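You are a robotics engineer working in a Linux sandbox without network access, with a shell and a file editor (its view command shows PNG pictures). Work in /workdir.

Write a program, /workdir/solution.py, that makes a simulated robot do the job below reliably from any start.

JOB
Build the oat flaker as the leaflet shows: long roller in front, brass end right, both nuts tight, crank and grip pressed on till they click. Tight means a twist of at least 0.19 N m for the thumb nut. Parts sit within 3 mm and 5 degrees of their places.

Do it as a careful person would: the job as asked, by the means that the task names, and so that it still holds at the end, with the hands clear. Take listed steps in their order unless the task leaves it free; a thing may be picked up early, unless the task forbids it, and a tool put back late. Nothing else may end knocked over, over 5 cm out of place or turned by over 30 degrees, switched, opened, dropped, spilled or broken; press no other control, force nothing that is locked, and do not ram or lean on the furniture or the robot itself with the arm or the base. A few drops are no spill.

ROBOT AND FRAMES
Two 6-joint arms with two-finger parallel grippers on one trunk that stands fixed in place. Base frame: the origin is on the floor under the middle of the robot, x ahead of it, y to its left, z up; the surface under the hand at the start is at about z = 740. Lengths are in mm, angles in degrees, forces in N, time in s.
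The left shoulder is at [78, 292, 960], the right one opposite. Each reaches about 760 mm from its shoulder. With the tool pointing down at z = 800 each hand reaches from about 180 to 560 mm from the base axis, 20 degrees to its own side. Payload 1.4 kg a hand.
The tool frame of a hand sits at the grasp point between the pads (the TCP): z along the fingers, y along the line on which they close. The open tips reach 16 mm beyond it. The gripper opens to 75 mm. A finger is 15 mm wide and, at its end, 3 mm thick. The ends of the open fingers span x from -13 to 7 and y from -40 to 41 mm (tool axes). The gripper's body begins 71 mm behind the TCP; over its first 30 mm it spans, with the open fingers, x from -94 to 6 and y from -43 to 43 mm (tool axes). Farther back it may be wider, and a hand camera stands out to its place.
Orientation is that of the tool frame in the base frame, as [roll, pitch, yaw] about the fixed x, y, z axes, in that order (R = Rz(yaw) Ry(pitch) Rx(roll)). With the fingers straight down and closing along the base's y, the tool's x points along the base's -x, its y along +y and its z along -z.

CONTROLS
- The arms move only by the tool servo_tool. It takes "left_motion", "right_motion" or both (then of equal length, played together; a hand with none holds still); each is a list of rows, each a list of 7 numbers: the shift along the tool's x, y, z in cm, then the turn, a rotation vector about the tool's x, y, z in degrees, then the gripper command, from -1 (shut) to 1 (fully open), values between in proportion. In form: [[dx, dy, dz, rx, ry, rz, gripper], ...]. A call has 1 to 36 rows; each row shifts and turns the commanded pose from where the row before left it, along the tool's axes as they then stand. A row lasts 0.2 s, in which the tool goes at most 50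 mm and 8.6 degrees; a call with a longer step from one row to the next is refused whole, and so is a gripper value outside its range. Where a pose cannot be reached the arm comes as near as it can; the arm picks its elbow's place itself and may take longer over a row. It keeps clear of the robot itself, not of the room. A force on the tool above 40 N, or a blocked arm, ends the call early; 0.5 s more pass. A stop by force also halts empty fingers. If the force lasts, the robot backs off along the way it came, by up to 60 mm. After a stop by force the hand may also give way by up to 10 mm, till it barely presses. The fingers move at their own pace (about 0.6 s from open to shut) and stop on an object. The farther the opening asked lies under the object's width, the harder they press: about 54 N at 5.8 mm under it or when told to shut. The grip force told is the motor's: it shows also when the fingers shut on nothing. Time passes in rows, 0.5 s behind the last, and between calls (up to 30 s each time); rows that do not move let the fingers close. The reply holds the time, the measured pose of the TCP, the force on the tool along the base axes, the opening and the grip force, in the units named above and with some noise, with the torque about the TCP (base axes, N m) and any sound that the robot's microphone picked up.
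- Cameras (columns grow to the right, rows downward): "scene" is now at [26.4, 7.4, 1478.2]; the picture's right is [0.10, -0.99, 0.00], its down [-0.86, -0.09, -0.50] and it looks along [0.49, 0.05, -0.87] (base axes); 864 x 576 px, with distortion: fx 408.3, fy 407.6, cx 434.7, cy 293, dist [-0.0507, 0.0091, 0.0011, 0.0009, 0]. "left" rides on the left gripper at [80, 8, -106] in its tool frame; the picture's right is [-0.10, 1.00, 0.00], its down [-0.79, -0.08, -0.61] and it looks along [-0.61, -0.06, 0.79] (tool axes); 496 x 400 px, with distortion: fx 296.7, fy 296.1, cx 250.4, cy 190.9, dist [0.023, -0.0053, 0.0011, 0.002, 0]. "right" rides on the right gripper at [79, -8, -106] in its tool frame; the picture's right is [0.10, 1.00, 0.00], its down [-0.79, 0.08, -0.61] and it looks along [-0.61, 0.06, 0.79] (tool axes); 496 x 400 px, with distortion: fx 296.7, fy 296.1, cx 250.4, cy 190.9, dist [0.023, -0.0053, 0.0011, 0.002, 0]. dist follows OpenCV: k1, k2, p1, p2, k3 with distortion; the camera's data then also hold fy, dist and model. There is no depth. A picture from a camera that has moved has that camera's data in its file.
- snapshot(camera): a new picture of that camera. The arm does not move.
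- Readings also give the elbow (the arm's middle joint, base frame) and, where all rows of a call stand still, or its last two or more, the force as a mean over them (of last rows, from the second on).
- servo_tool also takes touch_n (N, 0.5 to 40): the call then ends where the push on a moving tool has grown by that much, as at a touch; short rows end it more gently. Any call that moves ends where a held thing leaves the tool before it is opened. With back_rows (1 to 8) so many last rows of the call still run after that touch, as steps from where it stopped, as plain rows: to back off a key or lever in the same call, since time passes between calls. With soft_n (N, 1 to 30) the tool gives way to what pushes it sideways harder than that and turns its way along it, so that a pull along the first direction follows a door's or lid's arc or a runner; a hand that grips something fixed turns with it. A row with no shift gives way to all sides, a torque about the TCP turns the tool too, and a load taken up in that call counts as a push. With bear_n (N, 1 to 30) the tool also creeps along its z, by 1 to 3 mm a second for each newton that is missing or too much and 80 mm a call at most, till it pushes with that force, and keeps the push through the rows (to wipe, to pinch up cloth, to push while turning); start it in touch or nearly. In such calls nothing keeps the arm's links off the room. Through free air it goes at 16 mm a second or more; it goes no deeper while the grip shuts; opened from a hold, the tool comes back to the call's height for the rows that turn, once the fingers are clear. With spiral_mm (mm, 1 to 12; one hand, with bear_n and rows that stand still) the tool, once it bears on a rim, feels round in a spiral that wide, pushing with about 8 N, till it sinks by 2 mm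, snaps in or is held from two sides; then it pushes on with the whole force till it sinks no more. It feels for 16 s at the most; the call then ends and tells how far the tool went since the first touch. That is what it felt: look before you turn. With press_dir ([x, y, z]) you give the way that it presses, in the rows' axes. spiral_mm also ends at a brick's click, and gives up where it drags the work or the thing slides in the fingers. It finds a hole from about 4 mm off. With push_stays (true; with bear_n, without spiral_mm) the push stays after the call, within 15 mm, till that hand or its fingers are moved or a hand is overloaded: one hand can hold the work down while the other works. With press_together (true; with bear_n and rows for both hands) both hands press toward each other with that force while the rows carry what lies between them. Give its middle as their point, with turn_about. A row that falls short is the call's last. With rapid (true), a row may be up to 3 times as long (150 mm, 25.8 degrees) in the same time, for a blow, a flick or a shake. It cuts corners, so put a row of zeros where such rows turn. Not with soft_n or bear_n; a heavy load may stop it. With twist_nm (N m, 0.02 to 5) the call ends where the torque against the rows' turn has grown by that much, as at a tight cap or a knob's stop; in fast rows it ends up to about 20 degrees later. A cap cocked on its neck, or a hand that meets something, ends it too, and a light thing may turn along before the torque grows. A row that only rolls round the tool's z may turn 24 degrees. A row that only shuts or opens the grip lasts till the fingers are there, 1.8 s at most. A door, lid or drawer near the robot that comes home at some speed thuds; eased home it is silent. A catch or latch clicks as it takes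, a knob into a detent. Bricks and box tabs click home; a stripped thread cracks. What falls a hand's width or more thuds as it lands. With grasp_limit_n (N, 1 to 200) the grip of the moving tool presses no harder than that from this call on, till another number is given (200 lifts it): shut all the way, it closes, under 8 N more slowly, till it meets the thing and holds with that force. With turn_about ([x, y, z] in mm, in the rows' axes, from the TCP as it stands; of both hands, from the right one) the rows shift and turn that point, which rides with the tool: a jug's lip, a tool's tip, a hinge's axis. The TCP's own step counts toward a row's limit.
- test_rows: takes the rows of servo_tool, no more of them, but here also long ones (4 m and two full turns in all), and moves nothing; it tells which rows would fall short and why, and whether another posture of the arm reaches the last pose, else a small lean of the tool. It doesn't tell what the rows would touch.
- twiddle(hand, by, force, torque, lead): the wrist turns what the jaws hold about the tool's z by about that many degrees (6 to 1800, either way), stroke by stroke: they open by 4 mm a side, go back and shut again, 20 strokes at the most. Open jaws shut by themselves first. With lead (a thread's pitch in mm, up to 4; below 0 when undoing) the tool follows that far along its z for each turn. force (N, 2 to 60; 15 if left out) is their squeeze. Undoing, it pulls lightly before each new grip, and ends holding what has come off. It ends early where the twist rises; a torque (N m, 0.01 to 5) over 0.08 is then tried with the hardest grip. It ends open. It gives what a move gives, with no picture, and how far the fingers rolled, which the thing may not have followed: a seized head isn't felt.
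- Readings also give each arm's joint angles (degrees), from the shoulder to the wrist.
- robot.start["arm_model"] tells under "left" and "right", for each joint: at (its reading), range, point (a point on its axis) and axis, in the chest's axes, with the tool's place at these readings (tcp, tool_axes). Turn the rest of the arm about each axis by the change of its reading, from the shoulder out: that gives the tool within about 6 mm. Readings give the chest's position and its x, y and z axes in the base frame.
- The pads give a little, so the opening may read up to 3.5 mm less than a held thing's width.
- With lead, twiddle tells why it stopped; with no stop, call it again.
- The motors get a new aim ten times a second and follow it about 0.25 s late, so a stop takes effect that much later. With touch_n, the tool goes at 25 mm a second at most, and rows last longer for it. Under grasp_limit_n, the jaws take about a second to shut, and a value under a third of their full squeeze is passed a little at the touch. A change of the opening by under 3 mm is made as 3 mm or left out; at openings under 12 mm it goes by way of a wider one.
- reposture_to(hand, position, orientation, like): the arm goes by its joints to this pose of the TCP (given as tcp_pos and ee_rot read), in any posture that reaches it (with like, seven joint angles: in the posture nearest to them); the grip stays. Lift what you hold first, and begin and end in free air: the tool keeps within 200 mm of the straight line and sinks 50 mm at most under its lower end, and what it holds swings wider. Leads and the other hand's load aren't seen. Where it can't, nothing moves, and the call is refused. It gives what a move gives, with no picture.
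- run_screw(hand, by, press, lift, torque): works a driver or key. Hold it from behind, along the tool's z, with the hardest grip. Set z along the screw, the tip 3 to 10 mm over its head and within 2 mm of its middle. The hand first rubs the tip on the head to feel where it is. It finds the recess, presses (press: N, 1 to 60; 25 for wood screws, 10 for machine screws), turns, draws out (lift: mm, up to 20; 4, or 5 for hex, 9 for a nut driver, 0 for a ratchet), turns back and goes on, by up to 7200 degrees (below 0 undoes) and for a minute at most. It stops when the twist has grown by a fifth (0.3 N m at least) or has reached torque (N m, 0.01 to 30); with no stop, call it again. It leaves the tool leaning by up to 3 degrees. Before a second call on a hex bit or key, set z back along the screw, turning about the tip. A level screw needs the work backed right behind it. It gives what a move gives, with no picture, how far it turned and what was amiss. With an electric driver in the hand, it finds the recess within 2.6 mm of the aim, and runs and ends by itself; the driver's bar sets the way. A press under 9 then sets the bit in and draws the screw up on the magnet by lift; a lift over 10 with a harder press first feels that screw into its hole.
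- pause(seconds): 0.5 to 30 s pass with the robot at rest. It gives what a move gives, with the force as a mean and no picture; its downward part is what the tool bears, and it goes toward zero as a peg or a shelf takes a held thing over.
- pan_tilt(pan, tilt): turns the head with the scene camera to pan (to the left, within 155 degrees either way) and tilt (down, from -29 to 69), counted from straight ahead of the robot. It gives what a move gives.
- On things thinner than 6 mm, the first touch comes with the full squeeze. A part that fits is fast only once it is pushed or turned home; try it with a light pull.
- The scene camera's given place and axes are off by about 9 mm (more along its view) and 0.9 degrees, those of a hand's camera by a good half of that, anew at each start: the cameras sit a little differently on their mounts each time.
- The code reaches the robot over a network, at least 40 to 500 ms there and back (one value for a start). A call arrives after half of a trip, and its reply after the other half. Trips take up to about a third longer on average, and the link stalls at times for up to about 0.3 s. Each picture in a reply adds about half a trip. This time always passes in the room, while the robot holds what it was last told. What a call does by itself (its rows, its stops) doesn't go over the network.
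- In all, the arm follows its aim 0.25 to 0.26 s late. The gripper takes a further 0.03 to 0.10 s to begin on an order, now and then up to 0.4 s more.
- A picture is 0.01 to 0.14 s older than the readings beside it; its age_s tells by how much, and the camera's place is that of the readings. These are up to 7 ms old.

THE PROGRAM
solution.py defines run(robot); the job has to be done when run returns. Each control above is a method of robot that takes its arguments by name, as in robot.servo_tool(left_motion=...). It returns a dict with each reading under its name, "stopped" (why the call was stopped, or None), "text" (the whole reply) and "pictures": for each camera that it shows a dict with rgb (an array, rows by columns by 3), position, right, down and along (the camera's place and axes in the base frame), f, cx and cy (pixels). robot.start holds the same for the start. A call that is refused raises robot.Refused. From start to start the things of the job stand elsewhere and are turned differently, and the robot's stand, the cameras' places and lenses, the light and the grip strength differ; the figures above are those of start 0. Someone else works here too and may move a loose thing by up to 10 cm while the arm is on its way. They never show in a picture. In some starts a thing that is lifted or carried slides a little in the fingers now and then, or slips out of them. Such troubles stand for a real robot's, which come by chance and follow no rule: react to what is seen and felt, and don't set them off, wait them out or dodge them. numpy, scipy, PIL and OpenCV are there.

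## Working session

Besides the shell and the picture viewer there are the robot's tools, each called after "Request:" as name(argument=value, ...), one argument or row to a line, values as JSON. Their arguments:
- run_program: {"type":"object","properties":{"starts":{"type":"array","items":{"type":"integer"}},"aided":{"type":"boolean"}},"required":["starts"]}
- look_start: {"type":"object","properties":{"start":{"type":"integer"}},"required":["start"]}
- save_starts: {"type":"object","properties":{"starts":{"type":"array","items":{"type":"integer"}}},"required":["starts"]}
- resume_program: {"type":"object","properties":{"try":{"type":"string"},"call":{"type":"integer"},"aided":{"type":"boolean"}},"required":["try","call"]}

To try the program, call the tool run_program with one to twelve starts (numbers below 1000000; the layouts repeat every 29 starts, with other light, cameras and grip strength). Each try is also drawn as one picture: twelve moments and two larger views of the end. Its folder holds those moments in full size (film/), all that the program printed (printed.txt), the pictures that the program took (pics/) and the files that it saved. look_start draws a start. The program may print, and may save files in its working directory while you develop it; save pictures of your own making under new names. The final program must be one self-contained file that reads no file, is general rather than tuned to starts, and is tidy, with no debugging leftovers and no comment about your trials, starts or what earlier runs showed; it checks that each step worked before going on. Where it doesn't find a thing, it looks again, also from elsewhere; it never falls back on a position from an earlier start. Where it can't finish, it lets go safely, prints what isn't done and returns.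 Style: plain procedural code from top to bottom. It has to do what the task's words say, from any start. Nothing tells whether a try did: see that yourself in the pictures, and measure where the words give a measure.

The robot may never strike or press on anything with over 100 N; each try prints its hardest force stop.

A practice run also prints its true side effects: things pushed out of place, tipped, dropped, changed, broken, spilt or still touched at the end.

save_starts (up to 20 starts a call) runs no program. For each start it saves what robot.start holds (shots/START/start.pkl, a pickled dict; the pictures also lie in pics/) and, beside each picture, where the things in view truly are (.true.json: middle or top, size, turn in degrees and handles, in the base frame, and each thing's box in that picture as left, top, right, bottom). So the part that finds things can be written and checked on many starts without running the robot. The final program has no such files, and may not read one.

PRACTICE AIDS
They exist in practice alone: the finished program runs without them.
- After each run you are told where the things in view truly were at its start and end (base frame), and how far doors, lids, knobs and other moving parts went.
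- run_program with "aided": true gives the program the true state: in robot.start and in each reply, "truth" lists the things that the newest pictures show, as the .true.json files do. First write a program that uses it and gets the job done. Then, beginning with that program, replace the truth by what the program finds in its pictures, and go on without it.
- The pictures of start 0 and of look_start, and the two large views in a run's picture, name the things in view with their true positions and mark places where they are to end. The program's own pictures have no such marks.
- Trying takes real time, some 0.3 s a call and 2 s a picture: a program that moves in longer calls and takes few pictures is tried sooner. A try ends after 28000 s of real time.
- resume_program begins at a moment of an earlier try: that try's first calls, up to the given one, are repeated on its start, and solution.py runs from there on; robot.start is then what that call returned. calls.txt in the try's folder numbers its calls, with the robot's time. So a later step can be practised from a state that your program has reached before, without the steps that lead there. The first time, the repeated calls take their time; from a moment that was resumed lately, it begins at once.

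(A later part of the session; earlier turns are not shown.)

```bash
cd /workdir; cat src/g_move.py src/h_plan.py
```

```text
# ------------------------------------------------------------------ moving

class Mishap(Exception):
    """A step did not go as meant and has to be tried again."""


PLATFORM = hull_of([box((-100, 185), 520, (700, 858))], 15.0)
PARKED = {hand: shift(220, 520 * SIDE[hand], 1010) @ turn(2, 40 * SIDE[hand]) @ DOWN for hand in HANDS}
OTHER = dict(left="right", right="left")
LOW_POINTS = {hand: np.vstack([PALM["points"][:8] + (0, 0, 4), apply(MOUNT[hand], LENS["points"]) + (5, 0, 0)]) for hand in HANDS}
dice = np.random.default_rng(0)


def reading_in(reply, hand):
    roll, pitch, yaw = reply[hand + "_ee_rot"]
    return shift(*reply[hand + "_tcp_pos"]) @ turn(2, yaw) @ turn(1, pitch) @ turn(0, roll)


def note_reply(reply):
    for hand, arm in arms.items():
        note_reading(hand, reading_in(reply, hand))
        arm.update(width=reply[hand + "_grip_width"], force=np.array(reply[hand + "_ft_force"]))


def slack(hand, T):
    """How many degrees the tightest joint has to spare with the tool truly at T; below zero T is out of reach."""
    error, foot = arms[hand]["error"], shoulder(hand)
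    q = joints_for(hand, foot @ inv(twist(error[15:21])) @ inv(foot) @ T) - np.degrees(error[:6])
    return np.minimum(q - JOINT_LOW, JOINT_HIGH - q).min(-1)


def bounded(items):
    """Shapes with their poses, berths and bounding boxes."""
    points = [apply(T, shape["points"]) for shape, T, _ in items]
    return dict(items=items, low=np.array([P.min(0) for P in points]), high=np.array([P.max(0) for P in points]))


def load_of(hand, T):
    name = arms[hand]["holds"]
    return [(PARTS[things[name]["kind"]], T @ things[name]["local"], 0.0)] if name else []


def surroundings(hand, skip=(), idle=None):
    """All that a hand must keep clear of; `idle` is where the other hand will be."""
    other = OTHER[hand]
    T = where(other) if idle is None else idle
    items = [(PARTS[thing["kind"]], where(name), 12.0 if thing["kind"] == "leaflet" else 0.0) for name, thing in things.items()
             if thing["kind"] and thing["found"] and name not in skip and thing["parent"] != hand]
    return bounded(items + [(PLATFORM, EYE, 0.0)] + [(shape, U, berth + 12) for shape, U, berth in robot_shapes(other, T, 75)])


def room(shapes, world, most, floor=TABLE):
    """The least distance from the shapes to the world and the table, as far as it is under `most`."""
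    for shape, T, berth in shapes:
        P = apply(T, shape["points"])
        low, high = P.min(0), P.max(0)
        most = min(most, low[2] - floor - berth)
        for k in np.flatnonzero(((world["low"] < high + most + berth + 22) & (world["high"] > low - most - berth - 22)).all(1)):
            other, U, more = world["items"][k]
            if (world["low"][k] < high + most + berth + more).all() and (world["high"][k] > low - most - berth - more).all():
                most = min(most, clearance(other, U, shape, T, most + berth + more) - berth - more)
        if most < -1:
            break
    return most


def play(robot, paths, **options):
    """Sends each hand through its list of aims, one a row, with the opening that is set for it."""
    count = max(len(path) for path in paths.values())
    for first in range(0, count, 36):
        rows = {}
        for hand, path in paths.items():
            arm, rows[hand + "_motion"] = arms[hand], []
            for k in range(first, min(first + 36, count)):
                aim = path[min(k, len(path) - 1)]
                step = untwist(inv(arm["aim"]) @ aim)
                rows[hand + "_motion"].append([*map(float, step[:3] / 10), *map(float, np.degrees(step[3:])), float(arm["opening"] / 37.5 - 1)])
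                arm["aim"] = arm["aim"] @ twist(step)
        reply = robot.servo_tool(**rows, **options)
        note_reply(reply)
        lost = [hand for hand, arm in arms.items() if arm["holds"] and arm["width"] < 0.3 * arm["span"] - 0.5]
        if lost or reply["stopped"] or "out of reach" in reply["text"]:
            for hand in paths:
                arms[hand]["aim"] = arms[hand]["reading"]
            for hand in lost:
                note_drop(hand)
            raise Mishap(reply["stopped"] or ("a part slipped out" if lost else "a pose was out of reach"))
    return reply


def note_drop(hand):
    name, arms[hand]["holds"] = arms[hand]["holds"], None
    lay(name, where(name))
    things[name].update(found=False, fell=True)


def line(A, B, step, degrees=7.0):
    """Poses along the straight way from A to B, with shorter steps toward the end."""
    distance, angle = gap(A, B)
    n = int(max(distance / step, angle / degrees) * 1.3) + 1
    return [blend(A, B, 1 - (1 - (k + 1) / n) ** 1.3) for k in range(n)]


def aim_for(hand, goal):
    """The aim that brings the tool to its goal if the arm trails as it does now."""
    arm = arms[hand]
    return reading_for(hand, goal) @ inv(arm["reading"]) @ arm["aim"]


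def glide(robot, hand, goal, step=15.0):
    play(robot, {hand: line(arms[hand]["aim"], aim_for(hand, goal), step)})


def settle(robot, hand, goal, mm=1.0, degrees=0.6, tries=4):
    before = np.inf
    for _ in range(tries):
        distance, angle = gap(where(hand), goal)
        if distance < mm and angle < degrees or distance > 6 and distance > 0.7 * before:
            return
        before = distance
        glide(robot, hand, goal)


def set_opening(robot, hand, opening):
    arms[hand]["opening"] = min(opening, 75.0)
    play(robot, {hand: [arms[hand]["aim"]] * 3})


def route(hand, goal, width, berth):
    """Joint angles to pass through on a way to the goal that keeps a berth from all things, or None."""
    world, start = surroundings(hand), where(hand)

    def shapes(T):
        return load_of(hand, T) + robot_shapes(hand, T, width)

    ends = [(T, room(shapes(T), world, berth + 2)) for T in (start, goal)]

    def free(a, b):
        n = int(np.abs(b - a) @ (0.4, 0.4, 0.3, 0.2, 0.2, 0.15) / 1.2) + 1
        for k in sorted(range(1, n + 1), key=lambda k: -(k & -k)):
            T = chain(hand, a + (b - a) * k / n)[-1]
            need = min(berth, *[least - 1.5 + berth / 120 * np.dot(gap(T, end), (1, 1.5)) for end, least in ends])
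            if room(shapes(T), world, need) < need:
                return False
        return True

    def raised(q, by, nod):
        return np.clip(q + (0, -by, 0, by * nod, 0, 0), JOINT_LOW, JOINT_HIGH)

    a, b = joints_for(hand, start), joints_for(hand, goal)
    if free(a, b):
        return [a, b]
    trees = [[[a]], [[b]]]
    lifts = [(by, nod) for by in (10, 20, 32) for nod in (1, 0)]
    for n in range(300):
        own, far = trees[n % 2], trees[1 - n % 2]
        if n < 2 * len(lifts):
            path = own[0]
            q = raised(path[-1], *lifts[n // 2])
        else:
            path = own[dice.integers(len(own))]
            q = raised(path[-1] + dice.normal(size=6) * (12, 8, 14, 16, 16, 25) * dice.uniform(0.2, 1.5), dice.uniform(0, 15), dice.uniform())
        if free(path[-1], q):
            own.append(path + [q])
            for other in sorted(far, key=lambda other: np.abs(other[-1] - q).sum() - 30 * (len(other) > 1))[:2]:
                if free(q, other[-1]):
                    whole = own[-1] + other[::-1]
                    return whole[::-1] if n % 2 else whole
    return None


def travel(robot, hand, goal, opening=None):
    """Moves a hand round all that is in its way, and sets its opening meanwhile."""
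    arm = arms[hand]
    width = arm["span"] if arm["holds"] else max(arm["width"], opening or 0)
    corners = route(hand, goal, width, 18.0) or route(hand, goal, width, 10.0) or route(hand, goal, width, 5.0)
    if not corners:
        raise Mishap("no free way for the %s hand" % hand)
    if opening is not None:
        arm["opening"] = min(opening, 75.0)
    if gap(arm["aim"], arm["reading"])[0] > 5:
        arm["aim"] = arm["reading"]
    corners = [joints_for(hand, arm["aim"])] + [joints_for(hand, reading_for(hand, chain(hand, q)[-1])) for q in corners[1:]]
    path, fastest = [arm["aim"]], 30.0 if arm["holds"] else 45.0
    for a, b in zip(corners, corners[1:]):
        poses = [chain(hand, q)[-1] for q in np.linspace(a, b, 2 + int(np.abs(b - a).max() / 0.6))]
        for T, after in zip(poses[1:], poses[2:]):
            distance, angle = gap(path[-1], after)
            if distance > min(fastest, 10 + 0.6 * min(gap(T, end)[0] for end in (poses[0], poses[-1]))) or angle > 8:
                path.append(T)
        path.append(poses[-1])
    play(robot, {hand: path[1:] + path[-1:]})


def park(robot, hand, opening=None):
    if gap(where(hand), PARKED[hand])[0] > 30:
        travel(robot, hand, PARKED[hand], opening)


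# ------------------------------------------------------------------ choosing how to hold a part

PAD_POINTS = (((-5, 0), 0.0), ((-1.5, 7), 0.2), ((0.5, 13), 0.7), ((4.3, 13.4), 1.1), ((-3.3, 13.4), 1.1))
STANDOFF = 45.0


def grasps_of(shape):
    """All ways to pinch a part: the tool's pose in the part's frame, the width, and how poor a hold it is."""
    if "grasps" not in shape:
        rows = []
        for centre, axis, width, fault in shape["pinches"]:
            across = np.cross(axis, X if abs(axis[0]) < 0.7 else Y)
            across = -Z if abs(axis[2]) < 0.01 else across
            lever = shape["centre"] - centre
            poor = fault + 0.008 * np.linalg.norm(lever) + 0.012 * abs(np.cross(lever, Z) @ axis)
            for side in BOTH:
                for angle in range(0, 360, 15):
                    for (x, z), shallow in PAD_POINTS:
                        rows.append((frame(centre, side * axis, across) @ turn(1, angle) @ shift(-x, 0, -z), width, poor + shallow, fault))
        shape["grasps"] = dict(zip(("pose", "width", "cost", "fault"), map(np.array, zip(*rows))), fits={})
    return shape["grasps"]


def openings_for(width):
    return [min(75.0, max(width + more, 13.0)) for more in (16, 10, 6)]


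def self_fit(shape, g):
    """The openings with which the hand is clear of the part itself in this grasp."""
    grasps = grasps_of(shape)
    if g not in grasps["fits"]:
        world, T = bounded([(shape, EYE, 0.0)]), grasps["pose"][g]
        body = [(PALM, T, 3.0), (LENS, T @ MOUNT["left"], 12.0)]
        good = room(body, world, 1.0, -1e6) >= 1 and room(finger_shapes(T, grasps["width"][g] + 3), world, 0.5, -1e6) >= 0.5
        grasps["fits"][g] = [width for width in openings_for(grasps["width"][g])
                             if good and room(finger_shapes(T, width), world, 1.2, -1e6) >= 1.2]
    return grasps["fits"][g]


def pose_cost(hand, T, width, ways=()):
    """How awkward tool poses are for a hand, with these shifts of them; infinite if out of reach or in the table."""
    spare = slack(hand, T)
    for way in ways:
        spare = np.minimum(spare, slack(hand, shift(*way) @ T) + 1)
    tips = T[..., 2, 3] + 16 * T[..., 2, 2] + np.minimum(-5 * T[..., 2, 0], 6.3 * T[..., 2, 0]) - np.abs(T[..., 2, 1]) * (width / 2 + 6)
    body = T[..., 2, 3] + (T[..., 2, :3] @ LOW_POINTS[hand].T).min(-1)
    cost = 3.0 / (1 + np.maximum(spare, 0) / 4) + 0.5 * (1 + T[..., 2, 2]) + 0.05 * np.maximum(TABLE + 25 - body, 0)
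    return np.where((spare > 0.5) & (tips > TABLE + 0.8) & (body > TABLE + 3) & (T[..., 2, 2] < 0.1), cost, np.inf)


def access(hand, T, openings, world):
    """An opening and a straight way out from the tool pose T, past all things, or None."""
    up = Z - T[2, 1] * T[:3, 1]
    for opening in openings:
        if room(robot_shapes(hand, T, opening), world, 0.7) < 0.7:
            continue
        for way in (-T[:3, 2], up - T[:3, 2], up):
            way = way * STANDOFF / (np.linalg.norm(way) + 1e-9)
            if slack(hand, shift(*way) @ T) > 0 and all(
                    room(robot_shapes(hand, shift(*way * share) @ T, opening), world, need) >= need
                    for share, need in ((1.0, 5.0), (0.2, 0.7), (0.45, 0.7), (0.7, 1.5))):
                return opening, way
    return None


def stance(name, pose, out=25 * Z, fine=False, axial=False, avoid=()):
    """The costs of all grasps on a part at a pose that it leaves or reaches along `out`, by hand, like pose and grasp."""
    shape = PARTS[things[name]["kind"]]
    grasps = grasps_of(shape)
    T = (pose @ shape["alike"])[:, None] @ grasps["pose"]
    cost = np.array([pose_cost(hand, T, grasps["width"], (out,)) for hand in HANDS])
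    if fine:
        cost[:, :, grasps["fault"] >= ROUGH] = np.inf
    if axial:
        cost[:, :, (grasps["pose"][:, 2, 2] > -0.999) | (np.abs(grasps["pose"][:, :2, 3]).max(1) > 2)] = np.inf
    for hand in avoid:
        cost[HANDS.index(hand)] = np.inf
    worlds = [surroundings(hand, (name,), None if arms[OTHER[hand]]["busy"] else PARKED[OTHER[hand]]) for hand in HANDS]
    return dict(shape=shape, pose=pose, out=out, tools=T, cost=cost, worlds=worlds, known={})


def checked_hold(at, h, g):
    """The cheapest way for a hand to take a grasp without touching anything else, or None."""
    if (h, g) not in at["known"]:
        at["known"][h, g] = None
        shape, hand, openings = at["shape"], HANDS[h], self_fit(at["shape"], g)
        for v in np.argsort(at["cost"][h, :, g])[:8] if openings else ():
            if not np.isfinite(at["cost"][h, v, g]):
                break
            T, width = at["tools"][v, g], grasps_of(shape)["width"][g]
            found = access(hand, T, openings, bounded(at["worlds"][h]["items"] + [(shape, at["pose"], 0.0)]))
            shares = np.linspace(0, 1, 2 + int(np.linalg.norm(at["out"]) / 25))[1:]
            if found and all(room(robot_shapes(hand, shift(*at["out"] * share) @ T, width), at["worlds"][h], 0.7) >= 0.7 for share in shares):
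                cost = at["cost"][h, v, g] + 0.06 * (width + 16 - found[0])
                at["known"][h, g] = dict(hand=hand, g=g, v=v, opening=found[0], way=found[1], cost=cost, pose=at["pose"] @ shape["alike"][v])
                break
    return at["known"][h, g]


def ranked(cost, most):
    order = np.argsort(cost, axis=None)[:most]
    return [np.unravel_index(k, cost.shape) for k in order[np.isfinite(cost.ravel()[order])]]


def common_grasp(start, end):
    """The best grasp that is good both where a part is and where it goes."""
    own = grasps_of(start["shape"])["cost"]
    cost = start["cost"].min(1) + end["cost"].min(1) + own
    best, least = None, np.inf
    for h, g in ranked(cost, 900):
        if cost[h, g] >= least - 0.1:
            break
        holds = checked_hold(end, h, g) and (checked_hold(start, h, g), checked_hold(end, h, g))
        if holds and holds[0] and holds[0]["cost"] + holds[1]["cost"] + own[g] < least:
            best, least = holds, holds[0]["cost"] + holds[1]["cost"] + own[g]
    return best


def varied_holds(at, most=40):
    """Good holds on a part, one for each direction from which a hand can come."""
    grasps, found = grasps_of(at["shape"]), {}
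    for h, g in ranked(at["cost"].min(1) + grasps["cost"], 1200):
        key = (h, *np.round(grasps["pose"][g, :3, 1:3].ravel(), 2))
        if key not in found and len(found) < most and checked_hold(at, h, g):
            found[key] = checked_hold(at, h, g)
    return list(found.values())


def hold_costs(shape, poses, holds):
    """For each pose of a part, the cost of the best of these holds there."""
    grasps, best = grasps_of(shape), np.full(len(poses), np.inf)
    for hold in holds:
        T = poses[:, None] @ (shape["alike"] @ grasps["pose"][hold["g"]])
        cost = pose_cost(hold["hand"], T, grasps["width"][hold["g"]], (25 * Z,)).min(1)
        best = np.minimum(best, cost + hold["cost"] + grasps["cost"][hold["g"]])
    return best


def only(at, holds):
    """A stance limited to the grasps of these holds."""
    cost = np.full_like(at["cost"], np.inf)
    for hold in holds:
        h = HANDS.index(hold["hand"])
        cost[h, :, hold["g"]] = at["cost"][h, :, hold["g"]] + hold["cost"]
    return cost


def spare_poses(name):
    """Poses in which a part could be put down, clear of all else and of the room that is kept for the work, and how crowded each is."""
    shape = PARTS[things[name]["kind"]]
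    spots = np.array([(x, y, TABLE) for x in range(260, 640, 15) for y in range(-520, 540, 15)], float)
    apart = 25 - (spots[:, :2] @ belief["bench"][:, :2].T + belief["bench"][:, 2]).max(1) * 2
    for other, T in known_shapes(name) + belief["reserved"]:
        P = apply(inv(T), spots + (0, 0, 10))
        apart = np.minimum(apart, np.linalg.norm(P - np.clip(P, other["low"], other["high"]), axis=1) - 0.12 * other["high"][2])
    apart -= min(shape["radius"], np.linalg.norm(shape["points"] - shape["centre"], axis=1).max())
    far = np.hypot(spots[:, 0] - 60, np.abs(spots[:, 1]) - 300)
    crowding, kept = 0.03 * np.maximum(40 - apart, 0) + 0.004 * np.maximum(far - 400, 0), []
    for k in np.argsort(crowding):
        if len(kept) < 45 and apart[k] > -0.4 * shape["radius"] and all(np.linalg.norm(spots[k] - spots[j]) > 40 for j in kept):
            kept.append(k)
    rests = shape["rests"][1:] if things[name]["kind"] in ("long", "short") else shape["rests"]
    rows = [(shift(*spots[k]) @ turn(2, yaw) @ rest, crowding[k] + 0.7 * (r >= shape["usual"]))
            for r, rest in enumerate(rests) for k in kept for yaw in range(0, 360 // len(shape["twins"]), 30)]
    if not rows:
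        raise Mishap("there is no room to put the %s down" % name)
    return tuple(map(np.array, zip(*rows)))


def stopover(name, start, finals):
    """A grasp and a spare pose from which the part is nearer to being held in one of the final holds."""
    shape = start["shape"]
    firsts = varied_holds(start)
    poses, crowding = spare_poses(name)
    putting = hold_costs(shape, poses, firsts) + crowding + 0.002 * np.linalg.norm(poses[:, :3, 3] - start["pose"][:3, 3], axis=1)
    for _ in range(3):
        taking = hold_costs(shape, poses, finals) if finals else np.zeros(len(poses))
        for k, in ranked(putting + taking, 40):
            if all(clearance(shape, poses[k], other, T, 14.0) >= 14 for other, T in known_shapes(name) + belief["reserved"]):
                there = stance(name, poses[k])
                holds = common_grasp(start, dict(there, cost=only(there, firsts)))
                if holds and (not finals or varied_holds(dict(there, cost=only(there, finals)), 1)):
                    return holds
        sides = {}
        for k, in ranked(taking + crowding, len(poses)):
            sides.setdefault(tuple(np.round(poses[k, 2, :3], 1)), []).append(k)
        finals = [hold for ks in sides.values() for k in ks[:60:20] for hold in varied_holds(stance(name, poses[k]), 25)]
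    return None
```

```bash
cd /workdir; cat src/i_look.py src/j_handle.py
```

```text
# ------------------------------------------------------------------ looking

STOCK = dict(base=1, deck=1, box=1, lid=1, leaflet=1, hopper=1, long=1, short=1, rack=1, cheek=2, crank=1, keeper=2, grip=1, nut=2,
             bearing=4)
FIXTURES = ("leaflet", "rack")
LOOKOUTS = [(x, y, TABLE) for x in (330, 560) for y in (-380, -130, 120, 340, 540)]


def begin(robot):
    arms.clear()
    things.clear()
    belief.update(cov=np.zeros((0, 0)), white={}, phantoms=[], reserved=[])
    for hand in HANDS:
        reading, picture = reading_in(robot.start, hand), robot.start["pictures"][hand]
        arms[hand] = dict(error=ARM_USUAL.copy(), block=new_block(ARM_SPREAD), reading=reading, aim=reading, opening=75.0, holds=None,
                          span=0.0, busy=False, given=inv(reading) @ camera_place(picture),
                          mount=find_mount(new_view(picture), hand, robot.start[hand + "_grip_width"]))
    note_reply(robot.start)
    add_thing("scene", None)
    for kind, count in STOCK.items():
        for k in range(count):
            add_thing(kind if count == 1 else "%s %d" % (kind, k + 1), kind)


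def look(robot, camera):
    view = new_view(robot.snapshot(camera=camera)["pictures"][camera])
    view.update(rides=camera, mount=EYE, shades=[])
    if camera in HANDS:
        arm = arms[camera]
        note_reading(camera, camera_place(view) @ inv(arm["given"]))
        if arm["mount"] is None and arm["width"] > 70:
            arm["mount"] = find_mount(view, camera, arm["width"])
        view["mount"] = MOUNT[camera] if arm["mount"] is None else arm["mount"]
        view["shades"] = [(shape, inv(view["mount"]) @ T) for shape, T in own_shades(camera, max(arm["width"], arm["span"]))]
    for hand in set(HANDS) - {camera}:
        T = where(hand)
        links = robot_shapes(hand, T, arms[hand]["width"]) + [(UPPER_LINK, chain(hand, joints_for(hand, T))[1], 0)]
        view["shades"] += [(shape, inv(camera_of(view)) @ U) for shape, U, _ in links]
    return view


def nearest_hand(point):
    return "left" if point[1] > 0 else "right"


def look_at(robot, hand, point, far, aside=0):
    """Takes a picture of a place with a hand's camera, from this far and, if it can, this much from the side."""
    world = surroundings(hand)
    for more, swing, tilt in itertools.product((0, 50, 110), (aside, 0), (0, 18, -15, 35, 50)):
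        T = turn(2, heading(point - shoulder(hand)[:3, 3]) + swing) @ turn(1, -tilt) @ DOWN
        T[:3, 3] = point - apply(T @ MOUNT[hand], (0, 0, far + more))
        if slack(hand, T) > 4 and room(robot_shapes(hand, T, 75), world, 35) >= 35:
            travel(robot, hand, T, 75)
            return look(robot, hand)
    raise Mishap("no place to look from")


def middle_of(name):
    return apply(where(name), PARTS[things[name]["kind"]]["mid"])


def loose_things():
    return [name for name, thing in things.items() if thing["found"] and thing["parent"] is None]


def near(point, reach):
    """The known things round a place that are not in a hand."""
    return [name for name, thing in things.items() if thing["found"] and thing["parent"] not in HANDS and name != "leaflet"
            and np.linalg.norm(middle_of(name) - point) < reach + PARTS[thing["kind"]]["radius"] / 2]


def missing():
    return [name for name, thing in things.items() if thing["kind"] and not thing["found"]]


def hunt(robot):
    """Looks from close by, all over the table, for the parts that the head camera does not show."""
    for aside in (0, 40, -40):
        spots = [np.array(spot) for spot in LOOKOUTS]
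        last_seen = [middle_of(name) for name in missing() if things[name]["fell"]]
        for spot in [np.array([*point[:2], TABLE]) for point in last_seen] + spots:
            if not set(missing()) - set(FIXTURES):
                return
            hand = nearest_hand(spot)
            park(robot, OTHER[hand])
            try:
                view = look_at(robot, hand, spot, 300, aside)
            except Mishap:
                continue
            confirm(view, near(spot, 160))
            for name in missing():
                if name != "leaflet":
                    search(view, name, spot, 200, 0.52)


def survey(robot):
    """Finds all things with the head camera, and ties both hands' cameras to it by way of the base."""
    note_reply(robot.pan_tilt(pan=5, tilt=60))
    for hand in HANDS:
        park(robot, hand, 75)
    put("scene", None, camera_place(robot.snapshot(camera="scene")["pictures"]["scene"]), spread((9, 9, 12), 1.0))
    view = look(robot, "scene")
    for name in missing():
        search(view, name, least=0.35 if name == "base" else 0.47)
    if not things["base"]["found"]:
        hunt(robot)
    for hand in HANDS:
        fits = 0
        for aside, far in ((0, 340), (30, 320), (-25, 380), (15, 420)):
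            fits += fits < 2 and tie_in(look_at(robot, hand, apply(where("base"), (0, 0, 30)), far, aside * SIDE[hand]))
        park(robot, hand)
    hunt(robot)
    belief["bench"] = ConvexHull([P[:2] for shape, T in known_shapes(None) for P in apply(T, shape["points"]) if P[2] < TABLE + 15]).equations


def refresh(robot):
    """Checks with the head camera that the loose things are still where they were, and finds those that are not."""
    for hand in HANDS:
        park(robot, hand)
    view, gone = look(robot, "scene"), []
    for name in loose_things():
        shape = PARTS[things[name]["kind"]]
        if name != "base" and name not in FIXTURES and shown(view, name) > 0.6 * whole_length(view, shape, inv(camera_of(view)) @ where(name)):
            if judged(view, name, covers_for(view, name))["merit"] < 0.4:
                gone.append(name)
    for name in gone:
        search(view, name, middle_of(name), 135)
    for name in missing():
        if name not in FIXTURES and not search(view, name, middle_of(name), 135):
            search(view, name)
    hunt(robot)


# ------------------------------------------------------------------ handling parts

IN_HAND = spread((0.4, 0.1, 0.4), (0.15, 0.7, 0.15))
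ON_TABLE = spread((0.5, 0.5, 0.05), (0.03, 0.03, 0.3))


def track_loose(view, name):
    """Fits a thing, or the plainest part of it, that stands on the table and may have been nudged."""
    members = [other for other, thing in things.items() if thing["found"] and root_of(other) == name]
    plainest = max(members, key=lambda other: shown(view, other))
    seen = track(view, plainest, name, ON_TABLE, upright(where(name), PARTS[things[name]["kind"]]["centre"]))
    merits = confirm(view, set(members) - {plainest})
    return seen or max(merits.values(), default=0) > 0.5


def track_held(view, name):
    return track(view, name, name, IN_HAND, inv(things[name]["local"]))


def check_place(robot, hand, name):
    """Looks at a part that is about to be taken. If it has gone, finds it and starts the step anew."""
    view, root = look(robot, hand), root_of(name)
    confirm(view, [other for other in near(middle_of(name), 110) if root_of(other) != root])
    if not track_loose(view, root) and shown(view, name) > 70:
        point = middle_of(name)
        if not search(view, name, point, 130):
            view = look_at(robot, hand, point, 300)
            if not search(view, name, point, 150):
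                belief["phantoms"].append((things[name]["kind"], where(name)))
                things[name]["found"] = False
        raise Mishap("the %s was not where it had been seen" % name)


def outside(hold, T):
    """The pose on a hold's way out from the tool pose T at which the open hand is well clear."""
    hand, world = hold["hand"], surroundings(hold["hand"])
    poses = [shift(*hold["way"] * share) @ T for share in (1.0, 1.5, 2.0, 2.5)]
    rooms = [room(robot_shapes(hand, U, hold["opening"]), world, 15) if slack(hand, U) > 0 else -1 for U in poses]
    return poses[np.argmax(np.array(rooms) - 1.5 * np.arange(4) - 99 * (np.minimum.accumulate(rooms) < 2))]


def take(robot, name, hold, out):
    """Grasps a part and draws it out of its place."""
    hand, shape = hold["hand"], PARTS[things[name]["kind"]]
    arm, grasp, width = arms[hand], grasps_of(shape)["pose"][hold["g"]], grasps_of(shape)["width"][hold["g"]]
    regauge(name, nearest_alike(shape, where(name), hold["pose"]))
    if not arms[OTHER[hand]]["busy"]:
        park(robot, OTHER[hand])
    start = inv(where(name)) @ outside(hold, where(name) @ grasp)
    travel(robot, hand, where(name) @ start, hold["opening"])
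    for share in (0.55, 0.0):
        check_place(robot, hand, name)
        T = where(name) @ grasp
        if slack(hand, T) < -2 or room(robot_shapes(hand, T, hold["opening"]), surroundings(hand), 0, TABLE - 1) < -0.5:
            raise Mishap("the %s has to be taken another way" % name)
        if share:
            settle(robot, hand, where(name) @ start, 4.0, 3.0, 1)
        glide(robot, hand, shift(*hold["way"] * share) @ T, 10)
    settle(robot, hand, T, 0.8, 0.8)
    set_opening(robot, hand, 0)
    if not width - 4.5 < arm["width"] < width + 2.5 or arm["width"] < 0.3:
        set_opening(robot, hand, hold["opening"])
        glide(robot, hand, outside(hold, T))
        loosen(name, 8 * ON_TABLE, upright(where(name), shape["centre"]))
        raise Mishap("the fingers missed the %s" % name)
    attach(name, hand)
    loosen(name, spread((0.5, 3, 0.5), (3, 1.0, 3)), inv(things[name]["local"]))
    expect(name, inv(grasp), spread((30, 0.25, 30), (0.6, 45, 0.6)), inv(things[name]["local"]))
    arm.update(holds=name, span=width)
    T = shift(*out) @ where(hand)
    glide(robot, hand, T, 8)
    settle(robot, hand, T, 5.0, 3.0, 1)
    track_held(look(robot, hand), name)


def let_go(robot, name, hold, parent):
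    """Opens the hand where it is and draws it back."""
    hand = hold["hand"]
    attach(name, parent)
    arms[hand].update(holds=None, span=0.0)
    set_opening(robot, hand, hold["opening"])
    glide(robot, hand, outside(hold, where(hand)), 10)


def ease(robot, hand, lag, way):
    """Takes the push along a way out of a hand's aim; `lag` is how the aim stood to the reading while the hand was free."""
    arm = arms[hand]
    push = (arm["aim"][:3, 3] - arm["reading"][:3, 3] - lag) @ way
    if push > 1:
        play(robot, {hand: line(arm["aim"], shift(*-way * (push - 0.5)) @ arm["aim"], 4)})


def lag_of(hand):
    return arms[hand]["aim"][:3, 3] - arms[hand]["reading"][:3, 3]


def set_down(robot, name, hold):
    """Puts the part that a hand holds on the table."""
    hand, shape = hold["hand"], PARTS[things[name]["kind"]]

    def tool(height):
        return shift(z=height) @ hold["pose"] @ inv(things[name]["local"])

    travel(robot, hand, tool(25))
    view = look(robot, hand)
    track_held(view, name)
    confirm(view, near(hold["pose"][:3, 3], 130))
    glide(robot, hand, tool(6))
    settle(robot, hand, tool(6), 1.5, 1.0)
    lag = lag_of(hand)
    glide(robot, hand, tool(-6), 3)
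    ease(robot, hand, lag, -Z)
    offset = apply(where(name), shape["centre"]) - apply(hold["pose"], shape["centre"])
    let_go(robot, name, hold, None)
    lay(name, shift(*offset[:2]) @ hold["pose"], 2.0, 3.0)
    things[name]["fell"] = abs(hold["pose"][2, :3] @ shape["rests"][0][2, :3]) < 0.99 or things[name]["fell"]
    check_place(robot, hand, name)


def way_out(name):
    """How a part is first lifted."""
    return Z * (45 if things[name]["kind"] in ("long", "short") else 25)


def move_aside(robot, name, finals=()):
    """Puts a part down elsewhere; with final holds given, so that it comes nearer to being held in one of them."""
    start = stance(name, where(name), way_out(name))
    holds = stopover(name, start, finals)
    if not holds:
        raise Mishap("the %s cannot be reached" % name)
    take(robot, name, holds[0], start["out"])
    set_down(robot, name, holds[1])


def fetch(robot, names, pose, out, **wishes):
    """Takes one of the named parts so that it can be brought to a pose. Returns its name and the hold at that pose."""
    names = sorted(names, key=lambda name: np.linalg.norm(middle_of(name) - pose[:3, 3]))
    for _ in range(4):
        for name in names:
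            start, end = stance(name, where(name), way_out(name)), stance(name, pose, out, **wishes)
            holds = common_grasp(start, end)
            if holds:
                take(robot, name, holds[0], start["out"])
                return name, holds[1]
        finals = varied_holds(stance(names[0], pose, out, **wishes))
        if not finals:
            raise Mishap("the place of the %s cannot be reached" % names[0])
        move_aside(robot, names[0], finals)
    raise Mishap("the %s cannot be held as needed" % names[0])


# ------------------------------------------------------------------ fitting parts together

def seat_for(name, hold, host, seat, out):
    """A seat as the hand has to meet it, given that the part may be held in another of its like poses."""
    return dict(name=name, hand=hold["hand"], host=host, local=seat @ PARTS[things[name]["kind"]]["alike"][hold["v"]], out=out)


def tool_over(fit, height):
    return where(fit["host"]) @ shift(*fit["out"] * height) @ fit["local"] @ inv(things[fit["name"]]["local"])


def height_of(fit):
    return (apply(inv(where(fit["host"])), where(fit["name"])[:3, 3]) - fit["local"][:3, 3]) @ fit["out"]


def inward(fit):
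    return -where(fit["host"])[:3, :3] @ fit["out"]


def inspect(robot, fit):
    view = look(robot, fit["hand"])
    held = track_held(view, fit["name"])
    return track_loose(view, "base") and held


def push(robot, fit, height, step=2.5):
    """Aims the part straight on, to this height over its seat."""
    arm = arms[fit["hand"]]
    ahead = (arm["aim"][:3, 3] - arm["reading"][:3, 3] - fit["lag"]) @ inward(fit)
    play(robot, {fit["hand"]: line(arm["aim"], shift(*inward(fit) * (height_of(fit) - height - ahead)) @ arm["aim"], step)})


def wiggle(robot, fit, gate):
    """Circles with a part that bears on a rim until it sinks."""
    arm, way = arms[fit["hand"]], inward(fit)
    centre, first = arm["aim"], np.cross(way, X if abs(way[0]) < 0.7 else Y)
    first /= np.linalg.norm(first)
    for radius in (2.5, 3.5, 4.5, 5.5):
        angles = np.arange(9) * np.pi / 4
        play(robot, {fit["hand"]: [shift(*radius * (np.cos(a) * first + np.sin(a) * np.cross(way, first))) @ centre for a in angles] + [centre]})
        if height_of(fit) < gate - 2.2:
            return True
    return False


def pass_gate(robot, fit, gate):
    """Lines the part up just outside a place where it has to enter something, and leads it in."""
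    hand = fit["hand"]
    for attempt in range(5):
        glide(robot, hand, tool_over(fit, gate + 4), 8)
        for _ in range(3):
            settle(robot, hand, tool_over(fit, gate + 3), 0.8, 0.5, 2)
            inspect(robot, fit)
            if gap(where(hand), tool_over(fit, gate + 3))[0] < 1.5:
                break
        settle(robot, hand, tool_over(fit, gate + 2), 0.4, 0.4, 5)
        fit["lag"] = lag_of(hand)
        push(robot, fit, gate - 6)
        if height_of(fit) < gate - 2.2 or wiggle(robot, fit, gate):
            return
        ease(robot, hand, fit["lag"], inward(fit))
    raise Mishap("the %s would not go in" % fit["name"])


def slide_to(robot, fit, height):
    """Leads a part on along what guides it. Returns whether it got there."""
    for _ in range(8):
        before = height_of(fit)
        if before < height + 1.2:
            return True
        goal = max(height, before - 30)
        ease(robot, fit["hand"], fit["lag"], inward(fit))
        glide(robot, fit["hand"], tool_over(fit, goal), 5)
        if height_of(fit) > goal + 1.2:
            push(robot, fit, max(height, height_of(fit) - 8) - 3)
            if height_of(fit) > before - 1.5 and height_of(fit) > height + 1.2 and not wiggle(robot, fit, height_of(fit)):
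                return False
    return False


def insert(robot, fit, gates):
    """Brings a held part through the gates to its seat."""
    travel(robot, fit["hand"], tool_over(fit, gates[0] + 22))
    inspect(robot, fit)
    for gate, after in zip(gates, [*[gate + 5 for gate in gates[1:]], 0]):
        pass_gate(robot, fit, gate)
        if not slide_to(robot, fit, after) and height_of(fit) > after + 2.2:
            raise Mishap("the %s jammed" % fit["name"])
    push(robot, fit, -5)
    ease(robot, fit["hand"], fit["lag"], inward(fit))


def check_seated(robot, fit, seat):
    """Makes sure by a picture that a part that was let go sits in its seat."""
    name = fit["name"]
    put(name, fit["host"], seat, spread(0.4, 0.5))
    view = look(robot, fit["hand"])
    things[name]["found"] = False
    track_loose(view, "base")
    things[name]["found"] = True
    seen = track(view, name, name, spread(0.5, 0.7), upright(where(name), PARTS[things[name]["kind"]]["centre"]))
    distance, angle = gap(things[name]["local"], seat)
    if not seen or distance > 2.5 or angle > 4:
        raise Mishap("the %s does not sit in its place" % name)
    expect(name, seat, spread(0.3, 0.4))
    things[name]["placed"] = True
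```

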